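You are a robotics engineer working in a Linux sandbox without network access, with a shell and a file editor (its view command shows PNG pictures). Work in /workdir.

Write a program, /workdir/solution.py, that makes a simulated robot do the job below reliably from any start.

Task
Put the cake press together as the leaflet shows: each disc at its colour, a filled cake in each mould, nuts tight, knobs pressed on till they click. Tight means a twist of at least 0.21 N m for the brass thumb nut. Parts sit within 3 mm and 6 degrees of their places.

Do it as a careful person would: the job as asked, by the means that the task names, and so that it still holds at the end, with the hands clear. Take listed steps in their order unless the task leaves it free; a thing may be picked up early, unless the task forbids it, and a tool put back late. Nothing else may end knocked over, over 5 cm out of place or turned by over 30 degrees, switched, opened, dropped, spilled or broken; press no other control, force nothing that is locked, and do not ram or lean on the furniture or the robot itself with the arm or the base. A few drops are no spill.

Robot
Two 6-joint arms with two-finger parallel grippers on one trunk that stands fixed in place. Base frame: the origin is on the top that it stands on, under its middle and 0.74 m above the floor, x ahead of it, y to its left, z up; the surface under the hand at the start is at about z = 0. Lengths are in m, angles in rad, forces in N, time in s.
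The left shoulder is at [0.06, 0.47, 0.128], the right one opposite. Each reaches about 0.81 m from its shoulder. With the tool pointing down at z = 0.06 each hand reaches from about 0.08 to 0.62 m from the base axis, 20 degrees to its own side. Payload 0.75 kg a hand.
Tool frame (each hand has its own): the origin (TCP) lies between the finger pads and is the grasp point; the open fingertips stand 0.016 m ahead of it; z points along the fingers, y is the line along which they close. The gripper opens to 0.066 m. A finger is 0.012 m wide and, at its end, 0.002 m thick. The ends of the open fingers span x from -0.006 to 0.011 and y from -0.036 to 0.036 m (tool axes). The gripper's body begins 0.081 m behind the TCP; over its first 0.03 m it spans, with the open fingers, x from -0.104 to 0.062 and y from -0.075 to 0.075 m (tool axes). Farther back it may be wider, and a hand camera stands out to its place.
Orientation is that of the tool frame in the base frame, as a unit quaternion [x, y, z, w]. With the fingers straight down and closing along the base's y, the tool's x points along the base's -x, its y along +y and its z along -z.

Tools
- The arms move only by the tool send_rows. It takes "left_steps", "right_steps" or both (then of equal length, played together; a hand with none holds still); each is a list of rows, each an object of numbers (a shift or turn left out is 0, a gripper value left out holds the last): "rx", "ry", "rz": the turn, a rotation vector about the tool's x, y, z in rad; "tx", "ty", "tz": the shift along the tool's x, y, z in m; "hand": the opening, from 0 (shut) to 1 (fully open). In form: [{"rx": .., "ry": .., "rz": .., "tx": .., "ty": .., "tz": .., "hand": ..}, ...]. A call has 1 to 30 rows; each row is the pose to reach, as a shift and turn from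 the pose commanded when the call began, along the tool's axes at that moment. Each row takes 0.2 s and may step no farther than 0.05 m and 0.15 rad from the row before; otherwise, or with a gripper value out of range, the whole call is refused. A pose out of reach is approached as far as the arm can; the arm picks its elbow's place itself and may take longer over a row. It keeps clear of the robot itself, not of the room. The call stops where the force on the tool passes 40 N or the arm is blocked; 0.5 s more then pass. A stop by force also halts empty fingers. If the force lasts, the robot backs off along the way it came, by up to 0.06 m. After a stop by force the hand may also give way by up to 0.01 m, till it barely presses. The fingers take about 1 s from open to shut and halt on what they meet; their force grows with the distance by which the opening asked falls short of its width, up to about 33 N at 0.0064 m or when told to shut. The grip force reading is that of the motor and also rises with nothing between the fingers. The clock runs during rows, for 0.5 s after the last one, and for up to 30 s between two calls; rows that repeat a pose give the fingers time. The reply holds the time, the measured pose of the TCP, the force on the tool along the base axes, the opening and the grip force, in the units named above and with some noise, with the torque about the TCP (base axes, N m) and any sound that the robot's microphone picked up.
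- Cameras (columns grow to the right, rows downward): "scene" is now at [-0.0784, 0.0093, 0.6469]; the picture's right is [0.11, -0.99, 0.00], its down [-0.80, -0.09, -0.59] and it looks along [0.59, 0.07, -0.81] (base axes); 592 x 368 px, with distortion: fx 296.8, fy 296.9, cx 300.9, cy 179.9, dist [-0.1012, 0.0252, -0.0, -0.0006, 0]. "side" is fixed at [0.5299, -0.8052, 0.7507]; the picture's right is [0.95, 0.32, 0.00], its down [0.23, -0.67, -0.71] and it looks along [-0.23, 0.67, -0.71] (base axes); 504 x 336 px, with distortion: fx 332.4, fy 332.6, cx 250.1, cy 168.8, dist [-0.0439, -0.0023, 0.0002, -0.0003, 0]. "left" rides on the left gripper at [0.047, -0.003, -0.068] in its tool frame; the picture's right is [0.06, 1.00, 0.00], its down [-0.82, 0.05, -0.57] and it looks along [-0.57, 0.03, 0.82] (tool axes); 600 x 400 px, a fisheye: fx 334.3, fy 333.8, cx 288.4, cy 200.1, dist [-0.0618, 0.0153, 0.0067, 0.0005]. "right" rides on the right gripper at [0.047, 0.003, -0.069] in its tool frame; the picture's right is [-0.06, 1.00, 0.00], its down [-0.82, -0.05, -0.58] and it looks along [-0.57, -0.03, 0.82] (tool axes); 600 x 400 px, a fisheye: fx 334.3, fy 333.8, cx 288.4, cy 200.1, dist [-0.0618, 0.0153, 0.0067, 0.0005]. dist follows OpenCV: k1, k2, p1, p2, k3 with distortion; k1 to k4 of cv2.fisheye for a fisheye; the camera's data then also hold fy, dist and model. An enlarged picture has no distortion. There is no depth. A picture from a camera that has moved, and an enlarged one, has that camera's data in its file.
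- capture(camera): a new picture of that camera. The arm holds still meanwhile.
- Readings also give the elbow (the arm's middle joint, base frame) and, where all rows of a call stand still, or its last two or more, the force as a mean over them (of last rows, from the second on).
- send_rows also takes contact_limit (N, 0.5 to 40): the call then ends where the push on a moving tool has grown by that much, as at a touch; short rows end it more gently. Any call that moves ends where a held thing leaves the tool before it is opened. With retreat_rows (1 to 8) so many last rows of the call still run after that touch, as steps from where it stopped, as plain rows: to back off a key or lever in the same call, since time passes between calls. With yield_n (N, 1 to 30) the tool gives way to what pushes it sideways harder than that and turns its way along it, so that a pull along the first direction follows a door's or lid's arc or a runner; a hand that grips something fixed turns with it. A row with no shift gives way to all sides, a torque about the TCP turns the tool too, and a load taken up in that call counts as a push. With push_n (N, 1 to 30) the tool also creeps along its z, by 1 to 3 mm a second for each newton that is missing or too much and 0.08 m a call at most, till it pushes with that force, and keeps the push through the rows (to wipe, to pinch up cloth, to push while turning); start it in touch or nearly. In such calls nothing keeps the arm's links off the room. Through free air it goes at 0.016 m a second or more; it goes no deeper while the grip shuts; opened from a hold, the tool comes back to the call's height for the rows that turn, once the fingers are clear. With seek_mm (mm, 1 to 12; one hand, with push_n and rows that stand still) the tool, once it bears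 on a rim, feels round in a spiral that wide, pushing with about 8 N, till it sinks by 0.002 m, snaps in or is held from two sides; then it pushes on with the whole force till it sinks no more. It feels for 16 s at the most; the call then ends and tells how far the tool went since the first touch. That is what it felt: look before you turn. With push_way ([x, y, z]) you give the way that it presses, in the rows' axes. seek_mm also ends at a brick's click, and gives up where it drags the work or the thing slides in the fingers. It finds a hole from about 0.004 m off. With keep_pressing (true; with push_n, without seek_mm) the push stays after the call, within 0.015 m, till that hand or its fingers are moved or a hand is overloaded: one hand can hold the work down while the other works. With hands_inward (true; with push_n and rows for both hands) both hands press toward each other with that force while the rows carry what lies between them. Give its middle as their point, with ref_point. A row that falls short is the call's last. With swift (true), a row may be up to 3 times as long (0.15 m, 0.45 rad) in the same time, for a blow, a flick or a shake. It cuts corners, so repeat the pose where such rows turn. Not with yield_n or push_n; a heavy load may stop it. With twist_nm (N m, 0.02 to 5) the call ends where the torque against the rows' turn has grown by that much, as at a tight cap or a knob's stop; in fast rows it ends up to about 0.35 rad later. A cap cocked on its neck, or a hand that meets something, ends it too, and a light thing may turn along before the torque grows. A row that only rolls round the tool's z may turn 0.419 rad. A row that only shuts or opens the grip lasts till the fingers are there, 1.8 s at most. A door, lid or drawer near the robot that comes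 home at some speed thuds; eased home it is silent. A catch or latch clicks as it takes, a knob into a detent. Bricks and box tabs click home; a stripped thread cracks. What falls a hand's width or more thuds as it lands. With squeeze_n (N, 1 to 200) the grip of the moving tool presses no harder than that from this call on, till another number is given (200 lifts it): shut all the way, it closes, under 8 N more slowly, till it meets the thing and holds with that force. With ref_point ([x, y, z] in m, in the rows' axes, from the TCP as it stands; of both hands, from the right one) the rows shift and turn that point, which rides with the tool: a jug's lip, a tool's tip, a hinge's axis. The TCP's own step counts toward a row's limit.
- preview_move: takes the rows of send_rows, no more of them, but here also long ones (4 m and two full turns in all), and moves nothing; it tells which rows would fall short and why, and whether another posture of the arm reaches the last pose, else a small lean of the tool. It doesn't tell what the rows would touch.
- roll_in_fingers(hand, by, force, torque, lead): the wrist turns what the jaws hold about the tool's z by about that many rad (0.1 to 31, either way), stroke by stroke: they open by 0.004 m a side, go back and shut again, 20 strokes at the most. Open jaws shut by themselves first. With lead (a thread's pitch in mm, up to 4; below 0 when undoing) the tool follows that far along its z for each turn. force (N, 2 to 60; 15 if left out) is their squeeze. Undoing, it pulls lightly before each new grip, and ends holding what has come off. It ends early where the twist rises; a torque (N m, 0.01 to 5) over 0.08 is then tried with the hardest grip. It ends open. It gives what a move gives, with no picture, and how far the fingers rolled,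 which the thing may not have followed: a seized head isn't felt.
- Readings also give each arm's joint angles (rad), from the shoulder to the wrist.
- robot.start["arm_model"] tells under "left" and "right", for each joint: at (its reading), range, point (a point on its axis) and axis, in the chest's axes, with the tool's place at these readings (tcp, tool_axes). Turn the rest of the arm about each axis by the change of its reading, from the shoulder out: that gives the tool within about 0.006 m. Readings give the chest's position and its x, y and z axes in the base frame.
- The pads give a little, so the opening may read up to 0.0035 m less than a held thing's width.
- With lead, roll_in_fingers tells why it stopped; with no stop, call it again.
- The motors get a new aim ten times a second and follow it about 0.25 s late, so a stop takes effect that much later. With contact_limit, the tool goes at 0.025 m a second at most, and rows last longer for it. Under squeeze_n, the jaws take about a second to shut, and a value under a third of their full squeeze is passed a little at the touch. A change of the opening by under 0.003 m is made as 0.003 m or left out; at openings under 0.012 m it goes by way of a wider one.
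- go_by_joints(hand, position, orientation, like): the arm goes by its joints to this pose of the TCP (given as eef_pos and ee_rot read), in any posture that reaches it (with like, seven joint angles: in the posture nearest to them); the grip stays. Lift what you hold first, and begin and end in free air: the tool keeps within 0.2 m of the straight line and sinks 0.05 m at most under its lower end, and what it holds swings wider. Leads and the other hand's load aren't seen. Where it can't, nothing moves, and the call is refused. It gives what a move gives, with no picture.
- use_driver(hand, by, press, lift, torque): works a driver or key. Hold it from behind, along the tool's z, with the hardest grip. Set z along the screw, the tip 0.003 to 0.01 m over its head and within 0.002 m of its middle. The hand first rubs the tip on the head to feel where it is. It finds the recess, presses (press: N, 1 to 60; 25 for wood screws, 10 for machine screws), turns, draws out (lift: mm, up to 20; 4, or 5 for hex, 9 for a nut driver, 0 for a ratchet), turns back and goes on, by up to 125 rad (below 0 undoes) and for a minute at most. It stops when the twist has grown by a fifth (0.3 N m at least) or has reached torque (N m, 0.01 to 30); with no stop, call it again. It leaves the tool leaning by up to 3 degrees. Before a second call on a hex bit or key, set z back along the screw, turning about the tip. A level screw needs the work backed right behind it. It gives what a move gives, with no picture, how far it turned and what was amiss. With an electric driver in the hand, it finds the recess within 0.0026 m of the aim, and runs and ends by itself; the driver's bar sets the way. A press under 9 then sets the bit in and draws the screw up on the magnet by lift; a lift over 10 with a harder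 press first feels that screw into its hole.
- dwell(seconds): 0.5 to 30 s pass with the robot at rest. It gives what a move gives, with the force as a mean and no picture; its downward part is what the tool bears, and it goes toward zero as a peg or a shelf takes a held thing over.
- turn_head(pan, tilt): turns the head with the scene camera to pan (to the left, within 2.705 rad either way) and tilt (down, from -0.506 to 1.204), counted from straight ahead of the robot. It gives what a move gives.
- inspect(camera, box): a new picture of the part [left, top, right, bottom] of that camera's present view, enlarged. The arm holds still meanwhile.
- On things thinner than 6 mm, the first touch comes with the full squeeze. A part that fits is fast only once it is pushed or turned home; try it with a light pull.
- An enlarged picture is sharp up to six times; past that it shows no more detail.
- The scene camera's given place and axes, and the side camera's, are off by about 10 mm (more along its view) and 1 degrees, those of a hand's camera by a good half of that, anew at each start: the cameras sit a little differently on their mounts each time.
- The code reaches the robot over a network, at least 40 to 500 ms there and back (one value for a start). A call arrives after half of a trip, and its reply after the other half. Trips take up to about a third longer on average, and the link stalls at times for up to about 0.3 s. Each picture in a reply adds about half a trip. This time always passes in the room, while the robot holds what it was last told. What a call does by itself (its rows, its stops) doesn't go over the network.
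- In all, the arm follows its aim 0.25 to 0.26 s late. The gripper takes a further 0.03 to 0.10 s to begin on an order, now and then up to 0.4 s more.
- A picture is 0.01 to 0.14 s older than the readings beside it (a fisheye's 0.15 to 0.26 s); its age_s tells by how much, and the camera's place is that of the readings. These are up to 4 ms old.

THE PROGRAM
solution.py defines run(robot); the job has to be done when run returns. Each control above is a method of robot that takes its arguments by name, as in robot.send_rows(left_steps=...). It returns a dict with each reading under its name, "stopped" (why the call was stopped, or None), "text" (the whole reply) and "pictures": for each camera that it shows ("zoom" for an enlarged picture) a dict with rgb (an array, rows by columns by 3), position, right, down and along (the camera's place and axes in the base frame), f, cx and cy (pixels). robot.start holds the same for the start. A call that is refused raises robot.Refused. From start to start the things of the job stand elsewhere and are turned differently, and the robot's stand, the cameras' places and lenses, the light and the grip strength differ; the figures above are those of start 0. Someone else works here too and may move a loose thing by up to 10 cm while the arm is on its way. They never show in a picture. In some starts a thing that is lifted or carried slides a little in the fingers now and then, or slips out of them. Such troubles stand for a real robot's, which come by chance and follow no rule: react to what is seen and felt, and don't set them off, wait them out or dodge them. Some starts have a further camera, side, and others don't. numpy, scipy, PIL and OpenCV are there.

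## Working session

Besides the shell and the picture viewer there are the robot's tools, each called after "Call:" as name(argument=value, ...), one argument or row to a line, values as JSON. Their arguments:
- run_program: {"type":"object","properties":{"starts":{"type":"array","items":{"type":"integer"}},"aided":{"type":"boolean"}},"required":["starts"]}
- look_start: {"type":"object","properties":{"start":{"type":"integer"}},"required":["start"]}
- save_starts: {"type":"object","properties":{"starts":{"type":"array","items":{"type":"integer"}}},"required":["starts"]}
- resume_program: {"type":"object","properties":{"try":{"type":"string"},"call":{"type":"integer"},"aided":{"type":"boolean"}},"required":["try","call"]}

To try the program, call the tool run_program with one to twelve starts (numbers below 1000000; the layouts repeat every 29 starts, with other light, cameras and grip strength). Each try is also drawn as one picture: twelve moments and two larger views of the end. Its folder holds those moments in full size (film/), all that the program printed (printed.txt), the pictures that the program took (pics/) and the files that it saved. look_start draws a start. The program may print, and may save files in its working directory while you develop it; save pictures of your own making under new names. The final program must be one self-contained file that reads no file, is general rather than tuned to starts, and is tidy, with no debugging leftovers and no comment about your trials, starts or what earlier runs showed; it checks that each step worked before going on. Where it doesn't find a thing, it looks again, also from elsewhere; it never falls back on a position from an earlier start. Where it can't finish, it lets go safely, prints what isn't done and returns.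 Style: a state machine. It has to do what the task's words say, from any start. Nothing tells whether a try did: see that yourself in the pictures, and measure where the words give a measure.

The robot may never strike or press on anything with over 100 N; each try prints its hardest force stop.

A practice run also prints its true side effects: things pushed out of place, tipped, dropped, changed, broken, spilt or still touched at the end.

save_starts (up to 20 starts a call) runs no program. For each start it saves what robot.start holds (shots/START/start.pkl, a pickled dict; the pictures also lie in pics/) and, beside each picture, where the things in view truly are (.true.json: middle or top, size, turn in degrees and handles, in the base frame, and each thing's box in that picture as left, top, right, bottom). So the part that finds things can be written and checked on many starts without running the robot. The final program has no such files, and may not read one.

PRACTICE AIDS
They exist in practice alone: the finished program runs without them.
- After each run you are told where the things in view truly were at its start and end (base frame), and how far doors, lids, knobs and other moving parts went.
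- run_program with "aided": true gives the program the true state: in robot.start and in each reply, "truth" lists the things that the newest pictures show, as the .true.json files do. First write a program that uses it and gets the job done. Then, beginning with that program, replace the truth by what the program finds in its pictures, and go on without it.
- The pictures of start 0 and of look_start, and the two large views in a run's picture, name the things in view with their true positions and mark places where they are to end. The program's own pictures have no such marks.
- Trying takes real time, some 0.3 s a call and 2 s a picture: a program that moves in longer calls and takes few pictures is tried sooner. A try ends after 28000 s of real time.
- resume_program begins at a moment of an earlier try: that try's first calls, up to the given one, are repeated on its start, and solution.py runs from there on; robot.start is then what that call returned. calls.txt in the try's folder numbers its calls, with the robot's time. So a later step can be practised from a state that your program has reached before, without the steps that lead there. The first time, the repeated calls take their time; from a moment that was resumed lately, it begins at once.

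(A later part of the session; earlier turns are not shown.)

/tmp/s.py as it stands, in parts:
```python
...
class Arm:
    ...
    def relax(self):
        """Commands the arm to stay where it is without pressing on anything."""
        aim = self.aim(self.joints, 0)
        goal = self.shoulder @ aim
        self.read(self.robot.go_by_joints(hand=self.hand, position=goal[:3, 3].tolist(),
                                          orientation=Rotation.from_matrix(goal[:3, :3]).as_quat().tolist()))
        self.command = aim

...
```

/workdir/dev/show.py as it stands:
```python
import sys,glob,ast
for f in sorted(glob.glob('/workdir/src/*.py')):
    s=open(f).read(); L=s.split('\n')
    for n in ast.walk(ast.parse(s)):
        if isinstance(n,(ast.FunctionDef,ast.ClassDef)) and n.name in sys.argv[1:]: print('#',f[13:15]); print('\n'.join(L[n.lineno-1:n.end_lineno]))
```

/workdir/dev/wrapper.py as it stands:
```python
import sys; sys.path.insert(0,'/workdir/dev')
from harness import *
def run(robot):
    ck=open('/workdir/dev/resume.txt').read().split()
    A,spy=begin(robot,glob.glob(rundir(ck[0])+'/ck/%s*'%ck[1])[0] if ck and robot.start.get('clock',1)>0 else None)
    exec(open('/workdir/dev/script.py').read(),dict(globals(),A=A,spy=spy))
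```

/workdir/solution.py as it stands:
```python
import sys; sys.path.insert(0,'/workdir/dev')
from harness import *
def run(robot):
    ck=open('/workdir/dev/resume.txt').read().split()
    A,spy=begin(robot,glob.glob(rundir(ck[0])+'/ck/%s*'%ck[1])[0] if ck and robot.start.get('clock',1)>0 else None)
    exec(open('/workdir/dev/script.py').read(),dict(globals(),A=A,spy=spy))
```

```bash
cd /workdir/dev; : > resume.txt; echo "go(A,spy)" > script.py
python build.py /tmp/s.py; cmp wrapper.py ../solution.py && echo wrapper in place; du -sh ../runs; df -h /workdir | tail -1; ls ../runs | cut -c1-3 | uniq -c
```

```text
2518 lines
wrapper in place
5.0G	../runs
/dev/vda        252G   31G   51G  38% /
      1 003
      1 004
      1 005
      3 006
      3 007
      4 008
      1 009
      1 010
      1 011
      1 012
      1 013
      1 014
      1 015
      1 016
      1 017
      1 018
      1 019
      1 020
      1 021
      4 022
      1 023
      1 024
      1 025
      1 026
      1 027
      1 028
      1 029
     12 030
      1 031
      2 032
      1 033
      1 034
      1 035
      1 036
     10 037
      3 038
      1 039
      1 040
      1 041
      1 042
      1 043
      1 044
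      1 045
      1 046
      1 047
      1 048
      1 049
      1 050
      1 051
      1 052
      1 053
      1 054
      1 055
      1 056
      6 057
      6 058
      4 059
      8 060
     12 061
      1 062
      1 063
     12 064
     12 065
     12 066
      1 067
      1 068
      1 069
      1 070
      1 071
      1 072
      1 073
      1 074
      1 075
      1 076
      1 077
      1 078
      1 079
     12 080
      1 081
      1 082
      1 083
```

```bash
cd /workdir/runs; du -s --block-size=1M * | sort -n | tail -5; du -s --block-size=1M 0[0-5]* 06[0-3]* | awk '{s+=$1} END{print s}'; du -s --block-size=1M 080_start181/* ; cd ../dev; python build.py; head -30 ../solution.py
```

```text
93	080_start188
94	065_start159
98	065_start163
99	065_start164
121	080_start184
917
1	080_start181/calls.txt
0	080_start181/ck
3	080_start181/film
2	080_start181/film.png
1	080_start181/log.txt
0	080_start181/ov
72	080_start181/pics
0	080_start181/printed.txt
5	080_start181/replies.pkl
1	080_start181/solution.py
2518 lines
"""Assembles the cake press with two arms."""

import itertools
from collections import Counter
from contextlib import suppress
from copy import copy
from dataclasses import dataclass, replace
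from enum import Enum
from functools import cache, cached_property, partial

import cv2
import numpy as np
from scipy.optimize import least_squares
from scipy.sparse.csgraph import dijkstra
from scipy.spatial.transform import Rotation


# ---------------------------------------------------------------------------
# Rigid motions
# ---------------------------------------------------------------------------

MM = 0.001
DEG = np.pi / 180
UP = np.array([0.0, 0.0, 1.0])


def rotation(vector):
    """The rotation matrix of a rotation vector."""
    return cv2.Rodrigues(np.asarray(vector, float))[0]
```

```bash
cd /workdir/runs; rm -rf 0[0-5]*/pics 06[0-3]*/pics 0[0-5]*/film 06[0-3]*/film 064*/pics 065*/pics 066*/pics; du -sh .; cp -r ../src ../src_084; cp ../solution.py ../dev/solution_084.py; rm -rf ../src_030 ../src_037 ../src_057
```

```text
2.4G	.
```

Call:
run_program(
  starts=[193,194,195,196,197,198,199,200,201,202,203,204],
)

```text
start 193: the program ran to its end; ended at 2102 s after 1135 calls; force stops 0; side effects: none; picture: runs/084_start193/film.png
truly, at the start (base frame, m): red pattern disc middle [0.415, 0.21, 0.007], turned 40.0 degrees; tall ring mould middle [0.277, 0.383, 0.025], turned 21.0 degrees; filled cake middle [0.232, -0.46, 0.017], turned -88.0 degrees; plunger middle [0.43, -0.041, 0.057], turned -138.0 degrees; yellow pattern disc middle [0.408, 0.077, 0.007], turned 127.0 degrees; tall ring mould middle [0.272, 0.292, 0.025], turned -106.0 degrees; filled cake middle [0.307, -0.457, 0.017], turned -18.0 degrees; plunger middle [0.11, -0.327, 0.057], turned -1.0 degrees; green pattern disc middle [0.328, 0.2, 0.007], turned -146.0 degrees; tall ring mould middle [0.449, 0.315, 0.025], turned -38.0 degrees; filled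 cake middle [0.382, -0.454, 0.017], turned 52.0 degrees; plunger middle [0.407, -0.217, 0.057], turned 179.0 degrees; guide bar middle [0.097, 0.05, 0.006], turned -84.0 degrees; black knob middle [0.211, 0.215, 0.014], turned 90.0 degrees; black knob middle [0.07, 0.262, 0.014], turned -163.0 degrees; black knob middle [0.155, 0.271, 0.014], turned 167.0 degrees
truly, at the end (base frame, m): red pattern disc middle [0.3, 0.046, 0.023], turned 29.0 degrees; tall ring mould middle [0.3, 0.047, 0.041], turned -20.0 degrees; filled cake middle [0.3, -0.117, 0.043], turned -21.0 degrees; plunger middle [0.301, -0.116, 0.113], turned -129.0 degrees; yellow pattern disc middle [0.301, -0.035, 0.023], turned -164.0 degrees; tall ring mould middle [0.3, -0.117, 0.041], turned -156.0 degrees; filled cake middle [0.301, -0.036, 0.043], turned 43.0 degrees; plunger middle [0.3, -0.034, 0.113], turned -12.0 degrees; green pattern disc middle [0.3, -0.117, 0.023], turned 162.0 degrees; tall ring mould middle [0.3, -0.035, 0.041], turned 135.0 degrees; filled cake middle [0.3, 0.046, 0.043], turned 111.0 degrees; plunger middle [0.3, 0.046, 0.113], turned -162.0 degrees; guide bar middle [0.301, -0.035, 0.108], turned 90.0 degrees; black knob middle [0.301, -0.116, 0.171], turned 31.0 degrees; black knob middle [0.3, -0.034, 0.171], turned 156.0 degrees; black knob middle [0.3, 0.046, 0.171], turned -166.0 degrees
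Setback in APPROACH: the mould is not where it was

start 194: the program ran to its end; ended at 2548 s after 1169 calls; force stops 0; side effects: none; picture: runs/084_start194/film.png
truly, at the start (base frame, m): red pattern disc middle [0.387, 0.285, 0.007], turned 10.0 degrees; tall ring mould middle [0.359, 0.514, 0.025], turned 132.0 degrees; filled cake middle [0.274, -0.335, 0.017], turned -101.0 degrees; plunger middle [0.565, -0.296, 0.057], turned 50.0 degrees; yellow pattern disc middle [0.425, 0.186, 0.007], turned -19.0 degrees; tall ring mould middle [0.367, 0.373, 0.025], turned -88.0 degrees; filled cake middle [0.348, -0.35, 0.017], turned -31.0 degrees; plunger middle [0.217, -0.188, 0.057], turned -67.0 degrees; green pattern disc middle [0.282, 0.297, 0.007], turned 77.0 degrees; tall ring mould middle [0.638, 0.388, 0.025], turned 5.0 degrees; filled cake middle [0.421, -0.364, 0.017], turned 39.0 degrees; plunger middle [0.557, -0.201, 0.057], turned 108.0 degrees; guide bar middle [0.422, -0.037, 0.006], turned -89.0 degrees; black knob middle [0.211, 0.298, 0.014], turned -121.0 degrees; black knob middle [0.129, 0.288, 0.014], turned -79.0 degrees; black knob middle [0.227, 0.445, 0.014], turned -85.0 degrees
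truly, at the end (base frame, m): red pattern disc middle [0.301, 0.147, 0.023], turned -12.0 degrees; tall ring mould middle [0.3, 0.147, 0.041], turned 62.0 degrees; filled cake middle [0.301, 0.147, 0.043], turned 109.0 degrees; plunger middle [0.299, 0.065, 0.113], turned 126.0 degrees; yellow pattern disc middle [0.299, 0.065, 0.023], turned -38.0 degrees; tall ring mould middle [0.299, 0.066, 0.041], turned -128.0 degrees; filled cake middle [0.3, 0.065, 0.043], turned 18.0 degrees; plunger middle [0.3, 0.147, 0.113], turned -14.0 degrees; green pattern disc middle [0.3, -0.017, 0.023], turned 31.0 degrees; tall ring mould middle [0.3, -0.017, 0.041], turned -26.0 degrees; filled cake middle [0.301, -0.017, 0.043], turned 76.0 degrees; plunger middle [0.3, -0.017, 0.113], turned 166.0 degrees; guide bar middle [0.301, 0.066, 0.108], turned -90.0 degrees; black knob middle [0.3, -0.017, 0.171], turned 130.0 degrees; black knob middle [0.299, 0.065, 0.171], turned -39.0 degrees; black knob middle [0.3, 0.147, 0.171], turned -95.0 degrees

start 195: the program ran to its end; ended at 2435 s after 1173 calls; force stops 0; side effects: none; picture: runs/084_start195/film.png
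truly, at the start (base frame, m): red pattern disc middle [0.281, 0.292, 0.007], turned -97.0 degrees; tall ring mould middle [0.169, 0.365, 0.025], turned -61.0 degrees; filled cake middle [0.293, -0.527, 0.017], turned -73.0 degrees; plunger middle [0.034, -0.312, 0.057], turned 112.0 degrees; yellow pattern disc middle [0.371, 0.236, 0.007], turned -31.0 degrees; tall ring mould middle [0.444, 0.385, 0.025], turned 166.0 degrees; filled cake middle [0.364, -0.505, 0.017], turned -3.0 degrees; plunger middle [0.451, -0.165, 0.057], turned -90.0 degrees; green pattern disc middle [0.351, 0.129, 0.007], turned -103.0 degrees; tall ring mould middle [0.53, 0.281, 0.025], turned 140.0 degrees; filled cake middle [0.436, -0.483, 0.017], turned 67.0 degrees; plunger middle [0.44, -0.028, 0.057], turned 180.0 degrees; guide bar middle [0.148, -0.06, 0.006], turned -70.0 degrees; black knob middle [0.246, 0.127, 0.014], turned -76.0 degrees; black knob middle [0.183, 0.135, 0.014], turned -126.0 degrees; black knob middle [0.039, 0.215, 0.014], turned -112.0 degrees
truly, at the end (base frame, m): red pattern disc middle [0.3, -0.004, 0.023], turned -110.0 degrees; tall ring mould middle [0.3, -0.167, 0.041], turned -100.0 degrees; filled cake middle [0.3, -0.085, 0.043], turned -2.0 degrees; plunger middle [0.299, -0.085, 0.113], turned 71.0 degrees; yellow pattern disc middle [0.3, -0.085, 0.023], turned -60.0 degrees; tall ring mould middle [0.3, -0.085, 0.041], turned 97.0 degrees; filled cake middle [0.3, -0.168, 0.043], turned 56.0 degrees; plunger middle [0.301, -0.002, 0.113], turned -71.0 degrees; green pattern disc middle [0.299, -0.167, 0.023], turned -124.0 degrees; tall ring mould middle [0.301, -0.003, 0.041], turned 99.0 degrees; filled cake middle [0.3, -0.003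, 0.043], turned 124.0 degrees; plunger middle [0.3, -0.167, 0.113], turned 10.0 degrees; guide bar middle [0.3, -0.086, 0.108], turned -90.0 degrees; black knob middle [0.3, -0.167, 0.171], turned -36.0 degrees; black knob middle [0.301, -0.002, 0.171], turned -3.0 degrees; black knob middle [0.299, -0.085, 0.171], turned -151.0 degrees

start 196: the program ran to its end; ended at 2057 s after 1152 calls; force stops 0; side effects: none; picture: runs/084_start196/film.png
truly, at the start (base frame, m): red pattern disc middle [0.404, 0.202, 0.007], turned -111.0 degrees; tall ring mould middle [0.337, 0.393, 0.025], turned 175.0 degrees; filled cake middle [0.278, -0.442, 0.017], turned -63.0 degrees; plunger middle [0.403, 0.072, 0.057], turned -32.0 degrees; yellow pattern disc middle [0.454, 0.303, 0.007], turned 58.0 degrees; tall ring mould middle [0.355, 0.295, 0.025], turned -117.0 degrees; filled cake middle [0.345, -0.408, 0.017], turned 7.0 degrees; plunger middle [0.398, -0.24, 0.057], turned -41.0 degrees; green pattern disc middle [0.234, 0.177, 0.007], turned -167.0 degrees; tall ring mould middle [0.499, 0.395, 0.025], turned -131.0 degrees; filled cake middle [0.412, -0.374, 0.017], turned 77.0 degrees; plunger middle [0.408, -0.076, 0.057], turned -82.0 degrees; guide bar middle [0.195, -0.044, 0.006], turned -86.0 degrees; black knob middle [0.117, 0.035, 0.014], turned -5.0 degrees; black knob middle [0.092, 0.214, 0.014], turned 130.0 degrees; black knob middle [0.313, 0.187, 0.014], turned 70.0 degrees
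truly, at the end (base frame, m): red pattern disc middle [0.3, 0.047, 0.023], turned -118.0 degrees; tall ring mould middle [0.3, -0.117, 0.041], turned 84.0 degrees; filled cake middle [0.3, 0.046, 0.043], turned -6.0 degrees; plunger middle [0.3, 0.045, 0.113], turned -43.0 degrees; yellow pattern disc middle [0.3, -0.035, 0.023], turned 34.0 degrees; tall ring mould middle [0.3, 0.046, 0.041], turned -146.0 degrees; filled cake middle [0.3, -0.035, 0.043], turned 59.0 degrees; plunger middle [0.3, -0.036, 0.113], turned -11.0 degrees; green pattern disc middle [0.301, -0.117, 0.023], turned -171.0 degrees; tall ring mould middle [0.3, -0.035, 0.041], turned 169.0 degrees; filled cake middle [0.301, -0.118, 0.043], turned 126.0 degrees; plunger middle [0.3, -0.117, 0.113], turned -75.0 degrees; guide bar middle [0.3, -0.035, 0.108], turned -90.0 degrees; black knob middle [0.3, -0.036, 0.171], turned -45.0 degrees; black knob middle [0.3, 0.045, 0.171], turned -180.0 degrees; black knob middle [0.3, -0.117, 0.171], turned -10.0 degrees
Setback in APPROACH: the disc is not where it was

start 197: the program ran to its end; ended at 1378 s after 793 calls; force stops 0; side effects: press nut is still touched; picture: runs/084_start197/film.png
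truly, at the start (base frame, m): red pattern disc middle [0.324, 0.206, 0.007], turned 163.0 degrees; tall ring mould middle [0.222, 0.417, 0.025], turned -89.0 degrees; filled cake middle [0.215, -0.351, 0.017], turned -91.0 degrees; plunger middle [0.133, -0.228, 0.057], turned 43.0 degrees; yellow pattern disc middle [0.406, 0.21, 0.007], turned -162.0 degrees; tall ring mould middle [0.374, 0.306, 0.025], turned -76.0 degrees; filled cake middle [0.29, -0.353, 0.017], turned -21.0 degrees; plunger middle [0.233, -0.226, 0.057], turned -109.0 degrees; green pattern disc middle [0.288, 0.309, 0.007], turned -126.0 degrees; tall ring mould middle [0.528, 0.316, 0.025], turned 23.0 degrees; filled cake middle [0.365, -0.354, 0.017], turned 49.0 degrees; plunger middle [0.419, -0.235, 0.057], turned -20.0 degrees; guide bar middle [0.377, -0.025, 0.006], turned -99.0 degrees; black knob middle [0.112, 0.215, 0.014], turned 42.0 degrees; black knob middle [0.059, 0.304, 0.014], turned -89.0 degrees; black knob middle [0.187, 0.354, 0.014], turned -87.0 degrees
truly, at the end (base frame, m): red pattern disc middle [0.251, 0.097, 0.023], turned 126.0 degrees; tall ring mould middle [0.251, 0.098, 0.041], turned -130.0 degrees; filled cake middle [0.249, 0.015, 0.043], turned -58.0 degrees; plunger middle [0.25, 0.014, 0.113], turned 43.0 degrees; tall ring mould middle [0.251, -0.067, 0.041], turned -116.0 degrees; filled cake middle [0.25, -0.067, 0.043], turned 17.0 degrees; plunger middle [0.25, -0.067, 0.113], turned -98.0 degrees; green pattern disc middle [0.251, -0.068, 0.023], turned -154.0 degrees; tall ring mould middle [0.25, 0.015, 0.041], turned -27.0 degrees; filled cake middle [0.251, 0.096, 0.043], turned 93.0 degrees; plunger middle [0.251, 0.097, 0.113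], turned 50.0 degrees; guide bar middle [0.25, 0.014, 0.108], turned -90.0 degrees; black knob middle [0.112, 0.215, 0.014], turned 42.0 degrees; black knob middle [0.059, 0.304, 0.014], turned -89.0 degrees; black knob middle [0.187, 0.354, 0.014], turned -87.0 degrees; brass thumb nut middle [0.25, 0.153, 0.123], turned -63.0 degrees
Setback in APPROACH: the nut is not where it was
Setback in CARRY: it found no way there; nothing moved
Setback in RECOVER: it found no way there; nothing moved
Setback in RECOVER: it found no way there; nothing moved
Setback in RECOVER: it found no way there; nothing moved
Setback in RECOVER: it found no way there; nothing moved
Setback in RECOVER: it found no way there; nothing moved
Setback in RECOVER: it found no way there; nothing moved
Setback in RECOVER: it found no way there; nothing moved
Setback in RECOVER: it found no way there; nothing moved
Setback in RECOVER: it found no way there; nothing moved
Setback in RECOVER: it found no way there; nothing moved
Not done: nut 2, knob 1, knob 2, knob 3

start 198: the program ran to its end; ended at 2185 s after 1128 calls; force stops 0; side effects: none; picture: runs/084_start198/film.png
truly, at the start (base frame, m): red pattern disc middle [0.367, 0.31, 0.007], turned 30.0 degrees; tall ring mould middle [0.284, 0.435, 0.025], turned -69.0 degrees; filled cake middle [0.408, -0.277, 0.017], turned -124.0 degrees; plunger middle [0.419, 0.024, 0.057], turned 57.0 degrees; yellow pattern disc middle [0.438, 0.184, 0.007], turned 91.0 degrees; tall ring mould middle [0.372, 0.413, 0.025], turned -86.0 degrees; filled cake middle [0.47, -0.32, 0.017], turned -54.0 degrees; plunger middle [0.126, -0.308, 0.057], turned 80.0 degrees; green pattern disc middle [0.247, 0.353, 0.007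], turned -97.0 degrees; tall ring mould middle [0.536, 0.346, 0.025], turned -96.0 degrees; filled cake middle [0.532, -0.362, 0.017], turned 16.0 degrees; plunger middle [0.424, -0.096, 0.057], turned -22.0 degrees; guide bar middle [0.208, 0.065, 0.006], turned -90.0 degrees; black knob middle [0.21, 0.257, 0.014], turned -90.0 degrees; black knob middle [0.081, 0.176, 0.014], turned -170.0 degrees; black knob middle [0.07, 0.304, 0.014], turned 89.0 degrees
truly, at the end (base frame, m): red pattern disc middle [0.3, 0.147, 0.023], turned 6.0 degrees; tall ring mould middle [0.3, 0.147, 0.041], turned -119.0 degrees; filled cake middle [0.3, -0.018, 0.043], turned -93.0 degrees; plunger middle [0.299, 0.147, 0.113], turned 57.0 degrees; yellow pattern disc middle [0.301, 0.066, 0.023], turned 71.0 degrees; tall ring mould middle [0.3, 0.065, 0.041], turned -140.0 degrees; filled cake middle [0.3, 0.066, 0.043], turned -2.0 degrees; plunger middle [0.3, 0.064, 0.113], turned 110.0 degrees; green pattern disc middle [0.299, -0.018, 0.023], turned -116.0 degrees; tall ring mould middle [0.3, -0.018, 0.041], turned -146.0 degrees; filled cake middle [0.3, 0.148, 0.043], turned 70.0 degrees; plunger middle [0.299, -0.017, 0.113], turned -12.0 degrees; guide bar middle [0.3, 0.065, 0.108], turned -90.0 degrees; black knob middle [0.299, -0.017, 0.171], turned 131.0 degrees; black knob middle [0.299, 0.147, 0.171], turned -99.0 degrees; black knob middle [0.3, 0.064, 0.171], turned 160.0 degrees
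Setback in APPROACH: the mould is not where it was
Setback in APPROACH: the nut is not where it was

start 199: the program ran to its end; ended at 1975 s after 998 calls; force stops 0; side effects: none; picture: runs/084_start199/film.png
truly, at the start (base frame, m): red pattern disc middle [0.375, 0.375, 0.007], turned -65.0 degrees; tall ring mould middle [0.285, 0.484, 0.025], turned 4.0 degrees; filled cake middle [0.283, -0.291, 0.017], turned -92.0 degrees; plunger middle [0.06, 0.096, 0.057], turned 83.0 degrees; yellow pattern disc middle [0.549, 0.3, 0.007], turned 170.0 degrees; tall ring mould middle [0.376, 0.468, 0.025], turned 160.0 degrees; filled cake middle [0.358, -0.294, 0.017], turned -22.0 degrees; plunger middle [0.389, -0.119, 0.057], turned -163.0 degrees; green pattern disc middle [0.246, 0.313, 0.007], turned 93.0 degrees; tall ring mould middle [0.55, 0.451, 0.025], turned 136.0 degrees; filled cake middle [0.433, -0.297, 0.017], turned 48.0 degrees; plunger middle [0.398, -0.007, 0.057], turned 116.0 degrees; guide bar middle [0.21, 0.059, 0.006], turned -89.0 degrees; black knob middle [0.082, 0.289, 0.014], turned 88.0 degrees; black knob middle [0.006, 0.286, 0.014], turned -85.0 degrees; black knob middle [0.217, 0.42, 0.014], turned -161.0 degrees
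truly, at the end (base frame, m): red pattern disc middle [0.299, 0.148, 0.023], turned -89.0 degrees; tall ring mould middle [0.3, -0.018, 0.041], turned -57.0 degrees; filled cake middle [0.3, 0.147, 0.043], turned 110.0 degrees; plunger middle [0.3, 0.146, 0.113], turned 123.0 degrees; yellow pattern disc middle [0.3, 0.066, 0.023], turned 38.0 degrees; tall ring mould middle [0.3, 0.147, 0.041], turned 97.0 degrees; filled cake middle [0.301, 0.066, 0.043], turned 15.0 degrees; plunger middle [0.3, -0.018, 0.113], turned -155.0 degrees; green pattern disc middle [0.301, -0.017, 0.023], turned 47.0 degrees; tall ring mould middle [0.3, 0.065, 0.041], turned 82.0 degrees; filled cake middle [0.301, -0.017, 0.043], turned 80.0 degrees; plunger middle [0.3, 0.065, 0.113], turned 105.0 degrees; guide bar middle [0.301, 0.065, 0.108], turned -90.0 degrees; black knob middle [0.3, 0.065, 0.171], turned 137.0 degrees; black knob middle [0.3, 0.146, 0.171], turned 3.0 degrees; black knob middle [0.3, -0.018, 0.171], turned 79.0 degrees

start 200: the program ran to its end; ended at 1356 s after 701 calls; force stops 0; side effects: none; picture: runs/084_start200/film.png
truly, at the start (base frame, m): red pattern disc middle [0.415, 0.262, 0.007], turned -28.0 degrees; tall ring mould middle [0.294, 0.369, 0.025], turned 10.0 degrees; filled cake middle [0.225, -0.411, 0.017], turned -91.0 degrees; plunger middle [0.284, -0.292, 0.057], turned 113.0 degrees; yellow pattern disc middle [0.391, 0.105, 0.007], turned -47.0 degrees; tall ring mould middle [0.404, 0.423, 0.025], turned 60.0 degrees; filled cake middle [0.3, -0.413, 0.017], turned -21.0 degrees; plunger middle [0.362, -0.137, 0.057], turned -54.0 degrees; green pattern disc middle [0.304, 0.253, 0.007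], turned -61.0 degrees; tall ring mould middle [0.605, 0.257, 0.025], turned 80.0 degrees; filled cake middle [0.375, -0.414, 0.017], turned 49.0 degrees; plunger middle [0.491, -0.319, 0.057], turned -167.0 degrees; guide bar middle [0.137, -0.016, 0.006], turned -97.0 degrees; black knob middle [0.057, 0.152, 0.014], turned -65.0 degrees; black knob middle [0.126, 0.209, 0.014], turned -71.0 degrees; black knob middle [0.111, 0.315, 0.014], turned -169.0 degrees
truly, at the end (base frame, m): red pattern disc middle [0.251, 0.047, 0.023], turned -49.0 degrees; tall ring mould middle [0.249, -0.033, 0.041], turned -35.0 degrees; filled cake middle [0.251, -0.034, 0.043], turned -37.0 degrees; plunger middle [0.284, -0.292, 0.057], turned 113.0 degrees; yellow pattern disc middle [0.249, -0.034, 0.023], turned -66.0 degrees; tall ring mould middle [0.25, 0.048, 0.041], turned 11.0 degrees; filled cake middle [0.371, 0.06, 0.013], turned 28.0 degrees; plunger middle [0.362, -0.137, 0.057], turned -54.0 degrees; green pattern disc middle [0.25, -0.118, 0.023], turned -91.0 degrees; tall ring mould middle [0.251, -0.118, 0.041], turned -179.0 degrees; filled cake middle [0.251, 0.047, 0.043], turned 106.0 degrees; plunger middle [0.491, -0.319, 0.057], turned -167.0 degrees; guide bar middle [0.137, -0.016, 0.006], turned -97.0 degrees; black knob middle [0.057, 0.152, 0.014], turned -65.0 degrees; black knob middle [0.126, 0.209, 0.014], turned -71.0 degrees; black knob middle [0.111, 0.315, 0.014], turned -169.0 degrees
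Setback in SINK_CAKE: the right arm was stopped: stopped in row 5 (right hand): the held thing left the tool; the commanded pose is now the measured one
Setback in SINK_CAKE: the cake does not leave the fingers
Setback in SINK_CAKE: the cake does not leave the fingers
Setback in SINK_CAKE: the cake does not leave the fingers
Setback in SINK_CAKE: the cake does not leave the fingers
Setback in SINK_CAKE: the cake does not leave the fingers
Setback in SINK_CAKE: the cake does not leave the fingers
Setback in SINK_CAKE: the cake does not leave the fingers
Not done: cake 2, cake 3, plunger 1, plunger 2, plunger 3, bar 1, nut 1, nut 2, knob 1, knob 2, knob 3

start 201: the program ran to its end; ended at 2331 s after 1120 calls; force stops 0; side effects: none; picture: runs/084_start201/film.png
truly, at the start (base frame, m): red pattern disc middle [0.4, 0.198, 0.007], turned 122.0 degrees; tall ring mould middle [0.244, 0.334, 0.025], turned 77.0 degrees; filled cake middle [0.299, -0.475, 0.017], turned -74.0 degrees; plunger middle [0.446, -0.07, 0.057], turned -35.0 degrees; yellow pattern disc middle [0.588, 0.208, 0.007], turned 124.0 degrees; tall ring mould middle [0.403, 0.4, 0.025], turned 118.0 degrees; filled cake middle [0.371, -0.454, 0.017], turned -4.0 degrees; plunger middle [0.403, -0.203, 0.057], turned -41.0 degrees; green pattern disc middle [0.306, 0.248, 0.007], turned 150.0 degrees; tall ring mould middle [0.532, 0.353, 0.025], turned 138.0 degrees; filled cake middle [0.443, -0.434, 0.017], turned 66.0 degrees; plunger middle [0.403, -0.316, 0.057], turned 8.0 degrees; guide bar middle [0.185, -0.004, 0.006], turned -105.0 degrees; black knob middle [0.091, 0.166, 0.014], turned -89.0 degrees; black knob middle [0.233, 0.214, 0.014], turned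 -74.0 degrees; black knob middle [0.135, 0.3, 0.014], turned -56.0 degrees
truly, at the end (base frame, m): red pattern disc middle [0.3, 0.047, 0.023], turned 113.0 degrees; tall ring mould middle [0.3, -0.035, 0.041], turned -92.0 degrees; filled cake middle [0.3, 0.047, 0.043], turned 3.0 degrees; plunger middle [0.3, -0.117, 0.113], turned 115.0 degrees; tall ring mould middle [0.3, 0.046, 0.041], turned 66.0 degrees; filled cake middle [0.3, -0.035, 0.043], turned 59.0 degrees; plunger middle [0.3, 0.046, 0.113], turned -11.0 degrees; green pattern disc middle [0.301, -0.117, 0.023], turned -57.0 degrees; tall ring mould middle [0.301, -0.117, 0.041], turned 48.0 degrees; filled cake middle [0.301, -0.117, 0.043], turned 119.0 degrees; plunger middle [0.299, -0.035, 0.113], turned 49.0 degrees; guide bar middle [0.3, -0.036, 0.108], turned -90.0 degrees; black knob middle [0.3, 0.046, 0.171], turned -40.0 degrees; black knob middle [0.3, -0.117, 0.171], turned 177.0 degrees; black knob middle [0.299, -0.035, 0.171], turned -115.0 degrees; brass thumb nut middle [0.3, 0.103, 0.123], turned -87.0 degrees
Setback in APPROACH: the mould is not where it was

start 202: the program ran to its end; ended at 2670 s after 1185 calls; force stops 0; side effects: none; picture: runs/084_start202/film.png
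truly, at the start (base frame, m): red pattern disc middle [0.385, 0.167, 0.007], turned -112.0 degrees; tall ring mould middle [0.343, 0.411, 0.025], turned -59.0 degrees; filled cake middle [0.244, -0.43, 0.017], turned -101.0 degrees; plunger middle [0.398, 0.015, 0.057], turned 34.0 degrees; yellow pattern disc middle [0.478, 0.215, 0.007], turned -89.0 degrees; tall ring mould middle [0.379, 0.302, 0.025], turned -85.0 degrees; filled cake middle [0.318, -0.444, 0.017], turned -31.0 degrees; plunger middle [0.604, -0.352, 0.057], turned 80.0 degrees; green pattern disc middle [0.179, 0.091, 0.007], turned -85.0 degrees; tall ring mould middle [0.587, 0.336, 0.025], turned 165.0 degrees; filled cake middle [0.392, -0.458, 0.017], turned 39.0 degrees; plunger middle [0.4, -0.259, 0.057], turned 153.0 degrees; guide bar middle [0.109, 0.053, 0.006], turned 94.0 degrees; black knob middle [0.286, 0.189, 0.014], turned -59.0 degrees; black knob middle [0.297, 0.249, 0.014], turned -97.0 degrees; black knob middle [0.06, 0.336, 0.014], turned -74.0 degrees
truly, at the end (base frame, m): red pattern disc middle [0.3, 0.047, 0.023], turned -121.0 degrees; tall ring mould middle [0.3, 0.046, 0.041], turned -109.0 degrees; filled cake middle [0.3, 0.047, 0.043], turned -26.0 degrees; plunger middle [0.3, 0.046, 0.113], turned 22.0 degrees; tall ring mould middle [0.3, -0.036, 0.041], turned 95.0 degrees; filled cake middle [0.3, -0.117, 0.043], turned 6.0 degrees; plunger middle [0.299, -0.116, 0.113], turned 121.0 degrees; green pattern disc middle [0.3, -0.117, 0.023], turned 147.0 degrees; tall ring mould middle [0.299, -0.117, 0.041], turned 86.0 degrees; filled cake middle [0.301, -0.035, 0.043], turned 93.0 degrees; plunger middle [0.3, -0.035, 0.113], turned -176.0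 degrees; guide bar middle [0.3, -0.035, 0.108], turned 90.0 degrees; black knob middle [0.3, -0.035, 0.171], turned 111.0 degrees; black knob middle [0.3, 0.046, 0.171], turned -89.0 degrees; black knob middle [0.299, -0.116, 0.171], turned -106.0 degrees; brass thumb nut middle [0.3, 0.103, 0.123], turned 9.0 degrees
Setback in APPROACH: the knob is not where it was

start 203: the program ran to its end; ended at 2351 s after 1132 calls; force stops 0; side effects: none; picture: runs/084_start203/film.png
truly, at the start (base frame, m): red pattern disc middle [0.432, 0.083, 0.007], turned -97.0 degrees; tall ring mould middle [0.248, 0.365, 0.025], turned -105.0 degrees; filled cake middle [0.334, -0.429, 0.017], turned -94.0 degrees; plunger middle [0.3, -0.319, 0.057], turned 101.0 degrees; yellow pattern disc middle [0.472, 0.236, 0.007], turned 8.0 degrees; tall ring mould middle [0.451, 0.395, 0.025], turned 86.0 degrees; filled cake middle [0.409, -0.434, 0.017], turned -24.0 degrees; plunger middle [0.435, -0.232, 0.057], turned 94.0 degrees; green pattern disc middle [0.28, 0.243, 0.007], turned -75.0 degrees; tall ring mould middle [0.483, 0.315, 0.025], turned -84.0 degrees; filled cake middle [0.484, -0.439, 0.017], turned 46.0 degrees; plunger middle [0.429, -0.101, 0.057], turned -151.0 degrees; guide bar middle [0.208, -0.035, 0.006], turned -90.0 degrees; black knob middle [0.194, 0.19, 0.014], turned -74.0 degrees; black knob middle [0.121, 0.198, 0.014], turned 167.0 degrees; black knob middle [0.171, 0.265, 0.014], turned -103.0 degrees
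truly, at the end (base frame, m): red pattern disc middle [0.299, 0.047, 0.023], turned 41.0 degrees; tall ring mould middle [0.301, -0.117, 0.041], turned -173.0 degrees; filled cake middle [0.3, 0.047, 0.043], turned -45.0 degrees; plunger middle [0.299, 0.046, 0.113], turned 131.0 degrees; yellow pattern disc middle [0.3, -0.036, 0.023], turned -9.0 degrees; tall ring mould middle [0.3, -0.035, 0.041], turned -114.0 degrees; filled cake middle [0.3, -0.117, 0.043], turned 24.0 degrees; plunger middle [0.3, -0.035, 0.113], turned 128.0 degrees; green pattern disc middle [0.3, -0.116, 0.023], turned -126.0 degrees; tall ring mould middle [0.3, 0.047, 0.041], turned -124.0 degrees; filled cake middle [0.3, -0.035, 0.043], turned 108.0 degrees; plunger middle [0.301, -0.116, 0.113], turned -142.0 degrees; guide bar middle [0.3, -0.035, 0.108], turned -90.0 degrees; black knob middle [0.301, -0.116, 0.171], turned -145.0 degrees; black knob middle [0.3, -0.035, 0.171], turned 118.0 degrees; black knob middle [0.299, 0.046, 0.171], turned -75.0 degrees
Setback in APPROACH: the disc is not where it was

start 204: the program ran to its end; ended at 1907 s after 1006 calls; force stops 0; side effects: none; picture: runs/084_start204/film.png
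truly, at the start (base frame, m): red pattern disc middle [0.44, 0.087, 0.007], turned -108.0 degrees; tall ring mould middle [0.314, 0.372, 0.025], turned -97.0 degrees; filled cake middle [0.279, -0.364, 0.017], turned -85.0 degrees; plunger middle [0.428, -0.189, 0.057], turned 39.0 degrees; yellow pattern disc middle [0.459, 0.282, 0.007], turned -58.0 degrees; tall ring mould middle [0.399, 0.373, 0.025], turned 87.0 degrees; filled cake middle [0.353, -0.358, 0.017], turned -15.0 degrees; plunger middle [0.137, -0.091, 0.057], turned -99.0 degrees; green pattern disc middle [0.372, 0.281, 0.007], turned -112.0 degrees; tall ring mould middle [0.59, 0.286, 0.025], turned -105.0 degrees; filled cake middle [0.428, -0.351, 0.017], turned 55.0 degrees; plunger middle [0.539, -0.326, 0.057], turned -134.0 degrees; guide bar middle [0.208, 0.03, 0.006], turned -90.0 degrees; black knob middle [0.112, 0.168, 0.014], turned -59.0 degrees; black knob middle [0.214, 0.274, 0.014], turned -115.0 degrees; black knob middle [0.098, 0.343, 0.014], turned 29.0 degrees
truly, at the end (base frame, m): red pattern disc middle [0.301, 0.097, 0.023], turned 30.0 degrees; tall ring mould middle [0.3, 0.097, 0.041], turned -141.0 degrees; filled cake middle [0.3, 0.014, 0.043], turned -58.0 degrees; plunger middle [0.299, 0.014, 0.113], turned -150.0 degrees; tall ring mould middle [0.3, 0.014, 0.041], turned 46.0 degrees; filled cake middle [0.3, 0.098, 0.043], turned 39.0 degrees; plunger middle [0.299, 0.096, 0.113], turned -83.0 degrees; green pattern disc middle [0.301, -0.067, 0.023], turned -163.0 degrees; tall ring mould middle [0.3, -0.068, 0.041], turned -75.0 degrees; filled cake middle [0.3, -0.068, 0.043], turned 106.0 degrees; plunger middle [0.299, -0.067, 0.113], turned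 -92.0 degrees; guide bar middle [0.3, 0.015, 0.108], turned -90.0 degrees; black knob middle [0.299, 0.096, 0.171], turned -11.0 degrees; black knob middle [0.299, 0.014, 0.171], turned -51.0 degrees; black knob middle [0.299, -0.067, 0.171], turned -23.0 degrees; brass thumb nut middle [0.3, 0.153, 0.123], turned 168.0 degrees
Setback in APPROACH: the disc is not where it was
```

```bash
cd /workdir
cp dev/wrapper.py solution.py; cd dev; python show.py relax sink_cake give_up send; tail -45 ../runs/084_start197/calls.txt; ls ../runs/084_start197/pics | tail -8; ls ../runs/084_start197
```

```text
# 40
    def relax(self):
        """Commands the arm to stay where it is without pressing on anything."""
        aim = self.aim(self.joints, 0)
        goal = self.shoulder @ aim
        self.read(self.robot.go_by_joints(hand=self.hand, position=goal[:3, 3].tolist(),
                                          orientation=Rotation.from_matrix(goal[:3, :3]).as_quat().tolist()))
        self.command = aim
# 40
    def send(self, aims, opening=None, **options):
        """Sends one row for each aim; an aim of None holds the command."""
        if self.command is None:
            self.relax()
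        rows = []
        for aim in aims:
            step = np.eye(4) if aim is None else inverse(self.command) @ aim
            rows.append(dict(zip(ROW_KEYS, difference(step, np.eye(4)).tolist())))
            if opening is not None:
                rows[-1]["hand"] = float(np.clip(opening / FULL_OPENING, 0, 1))
        reply = self.read(self.robot.send_rows(**{self.hand + "_steps": rows}, **options))
        if reply["stopped"] or "push_n" in options or "out of reach" in reply["text"]:
            self.command = None
        elif aims[-1] is not None:
            self.command = aims[-1]
        return reply
# 70
    def sink_cake(self):
        """Lets go of the cake as low as the fingers can open in the mould, so that it has no room to turn over."""
        arm, goal = self.arm, self.tool_over(self.aim_point(), 0)
        goal[2, 3] += CAKE.entry - 0.0055 - apply(goal, FINGER_BALLS[:, :3])[:, 2].min()
        arm.settle(goal, 0.8 * MM, 3)
        for _ in range(4):
            arm.open(arm.opening + 0.0025)
            arm.shut(CAKE.squeeze)
            if arm.opening < CAKE.height / 3:
                self.hand_over()
                arm.follow(climb(arm, arm.tool, arm.tool[2, 3] + 0.025))
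                return State.VIEW_CAKE
            if arm.opening < CAKE.height:
                arm.follow(climb(arm, arm.tool, arm.tool[2, 3] + 0.05))
                raise Setback("the cake has turned onto its edge")
            goal[2, 3] = arm.tool[2, 3] + 0.0015
            arm.move_straight(goal)
        raise Setback("the cake does not leave the fingers")
# 70
    def give_up(self):
        """Sets down what is held, clears the hands and tells what is not done."""
        for arm in self.arms:
            with suppress(*self.troubles):
                if arm.held:
                    arm.sink_till_touch()
                    arm.open(self.stance.opening)
                    arm.held = None
        for clear in (self.withdraw_brace, partial(self.use, None)):
            with suppress(*self.troubles):
                clear()
        print("Not done:", ", ".join(f"{kind.name} {index + 1}" for kind, index in JOBS
                                     if (kind, index) not in self.bench.seated))
        return State.DONE
736 1297.9 s capture
737 1300.5 s send_rows
738 1302.1 s send_rows
739 1303.1 s send_rows
740 1304.0 s send_rows
741 1305.0 s send_rows
742 1306.0 s send_rows
743 1307.0 s send_rows
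744 1307.9 s send_rows
745 1309.1 s send_rows
746 1311.3 s send_rows
747 1311.3 s capture
748 1319.2 s go_by_joints
749 1324.8 s send_rows
750 1330.5 s send_rows
751 1331.5 s send_rows
752 1332.2 s go_by_joints
753 1337.1 s send_rows
754 1341.9 s send_rows
755 1346.7 s send_rows
756 1351.5 s send_rows
757 1351.5 s capture
758 1353.7 s send_rows
759 1355.4 s send_rows
760 1356.2 s send_rows
761 1357.0 s go_by_joints
762 1358.3 s send_rows
763 1358.4 s capture
764 1360.5 s send_rows
765 1362.3 s send_rows
766 1363.7 s send_rows
767 1365.4 s send_rows
768 1366.2 s send_rows
769 1366.3 s capture
770 1367.4 s go_by_joints
771 1368.9 s send_rows
772 1369.0 s capture
773 1370.0 s go_by_joints
774 1371.5 s send_rows
775 1372.3 s go_by_joints
776 1373.1 s send_rows
777 1373.9 s go_by_joints
778 1374.7 s send_rows
779 1375.5 s go_by_joints
780 1377.0 s send_rows
816_right.json
816_right.png
823_right.json
823_right.png
829_right.json
829_right.png
832_right.json
832_right.png
calls.txt
film
film.png
pics
printed.txt
solution.py
```

View /workdir/runs/084_start197/film.png

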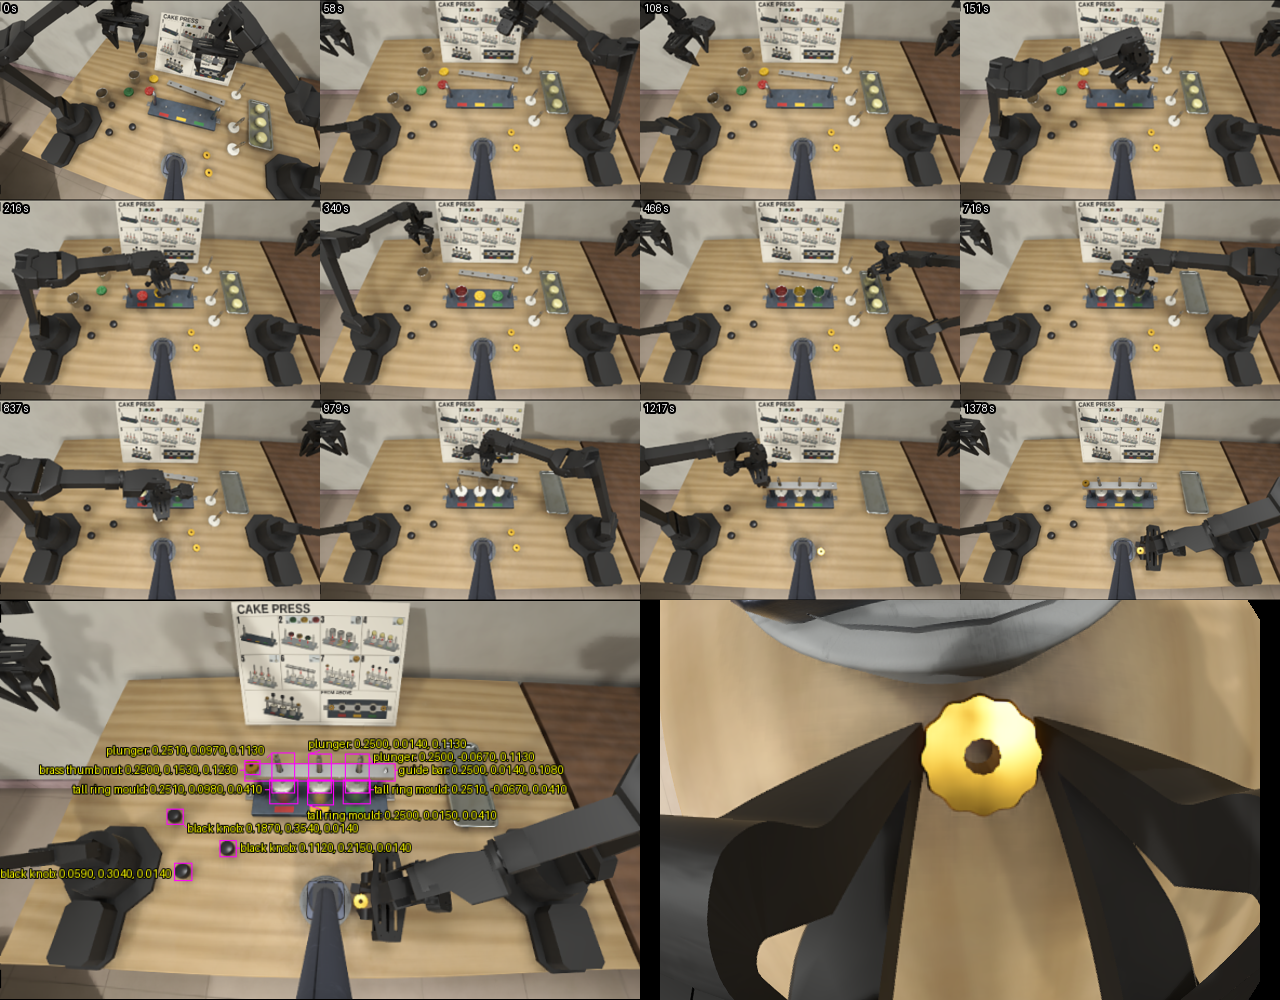

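```bash
cd /workdir/dev; cat ../runs/084_start200/calls.txt | awk '{print $1,$2,$4}' | sed -n '380,480p' | tr '\n' ';'; ls ../runs/084_start200/pics | grep png | sed -n '140,400p' | tr '\n' ' '; cat mont.py
```

```text
380 801.9 inspect;381 802.3 inspect;382 802.8 inspect;383 803.3 inspect;384 803.8 inspect;385 812.4 send_rows;386 813.4 go_by_joints;387 818.5 send_rows;388 818.8 capture;389 821.5 send_rows;390 821.9 capture;391 824.5 send_rows;392 828.1 send_rows;393 830.3 send_rows;394 830.6 capture;395 831.9 go_by_joints;396 835.9 send_rows;397 836.2 capture;398 837.5 go_by_joints;399 843.0 send_rows;400 843.3 capture;401 844.5 go_by_joints;402 847.4 send_rows;403 847.7 capture;404 850.0 send_rows;405 851.6 send_rows;406 853.2 send_rows;407 853.5 capture;408 855.4 send_rows;409 857.0 send_rows;410 858.7 send_rows;411 860.3 send_rows;412 862.5 send_rows;413 864.4 send_rows;414 866.1 send_rows;415 867.9 send_rows;416 869.6 send_rows;417 871.3 send_rows;418 873.2 send_rows;419 874.8 send_rows;420 876.6 send_rows;421 878.3 send_rows;422 879.9 send_rows;423 881.8 send_rows;424 883.5 send_rows;425 885.1 send_rows;426 886.1 go_by_joints;427 886.6 capture;428 887.9 go_by_joints;429 890.8 send_rows;430 891.1 capture;431 892.3 go_by_joints;432 895.8 send_rows;433 896.1 capture;434 897.3 go_by_joints;435 900.6 send_rows;436 900.9 capture;437 903.4 send_rows;438 905.2 send_rows;439 906.9 send_rows;440 909.3 send_rows;441 909.6 capture;442 912.4 send_rows;443 913.4 go_by_joints;444 917.9 send_rows;445 918.2 capture;446 920.7 send_rows;447 922.3 send_rows;448 922.6 capture;449 925.1 send_rows;450 928.5 send_rows;451 930.6 send_rows;452 930.9 capture;453 932.2 go_by_joints;454 935.4 send_rows;455 935.8 capture;456 937.0 go_by_joints;457 940.3 send_rows;458 940.6 capture;459 941.8 go_by_joints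;460 944.0 send_rows;461 944.4 capture;462 946.6 send_rows;463 948.0 send_rows;464 949.7 send_rows;465 951.1 send_rows;466 951.4 capture;467 953.9 send_rows;468 955.5 send_rows;469 957.2 send_rows;470 958.9 send_rows;471 961.3 send_rows;472 963.1 send_rows;473 964.8 send_rows;474 966.7 send_rows;475 968.5 send_rows;476 970.2 send_rows;477 972.0 send_rows;478 973.5 send_rows;479 975.2 send_rows;480 977.5 send_rows;578_right.png 587_left.png 589_left.png 594_left.png 597_left.png 600_left.png 603_left.png 606_left.png 624_left.png 627_left.png 630_left.png 633_left.png 637_left.png 655_left.png 658_left.png 661_left.png 664_left.png 669_left.png 673_left.png 675_left.png 679_left.png 682_left.png 686_left.png 689_left.png 692_left.png 710_left.png 713_left.png 716_left.png 719_left.png 723_left.png 741_left.png 744_left.png 747_left.png 750_left.png 755_left.png import sys,glob,cv2,numpy as np
run=sorted(glob.glob('/workdir/runs/%s*'%sys.argv[1]))[0]
ims=[]
for n in sys.argv[2:]:
    f=glob.glob(run+'/pics/%03d_*.png'%int(n))[0]; im=cv2.resize(cv2.imread(f),(600,400)); cv2.putText(im,n,(5,20),0,.6,(0,255,255),2); ims.append(im)
c=3 if len(ims)>4 else 2
while len(ims)%c: ims.append(0*ims[0])
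cv2.imwrite('/workdir/view/a.png',np.vstack([np.hstack(ims[i:i+c]) for i in range(0,len(ims),c)]))
```

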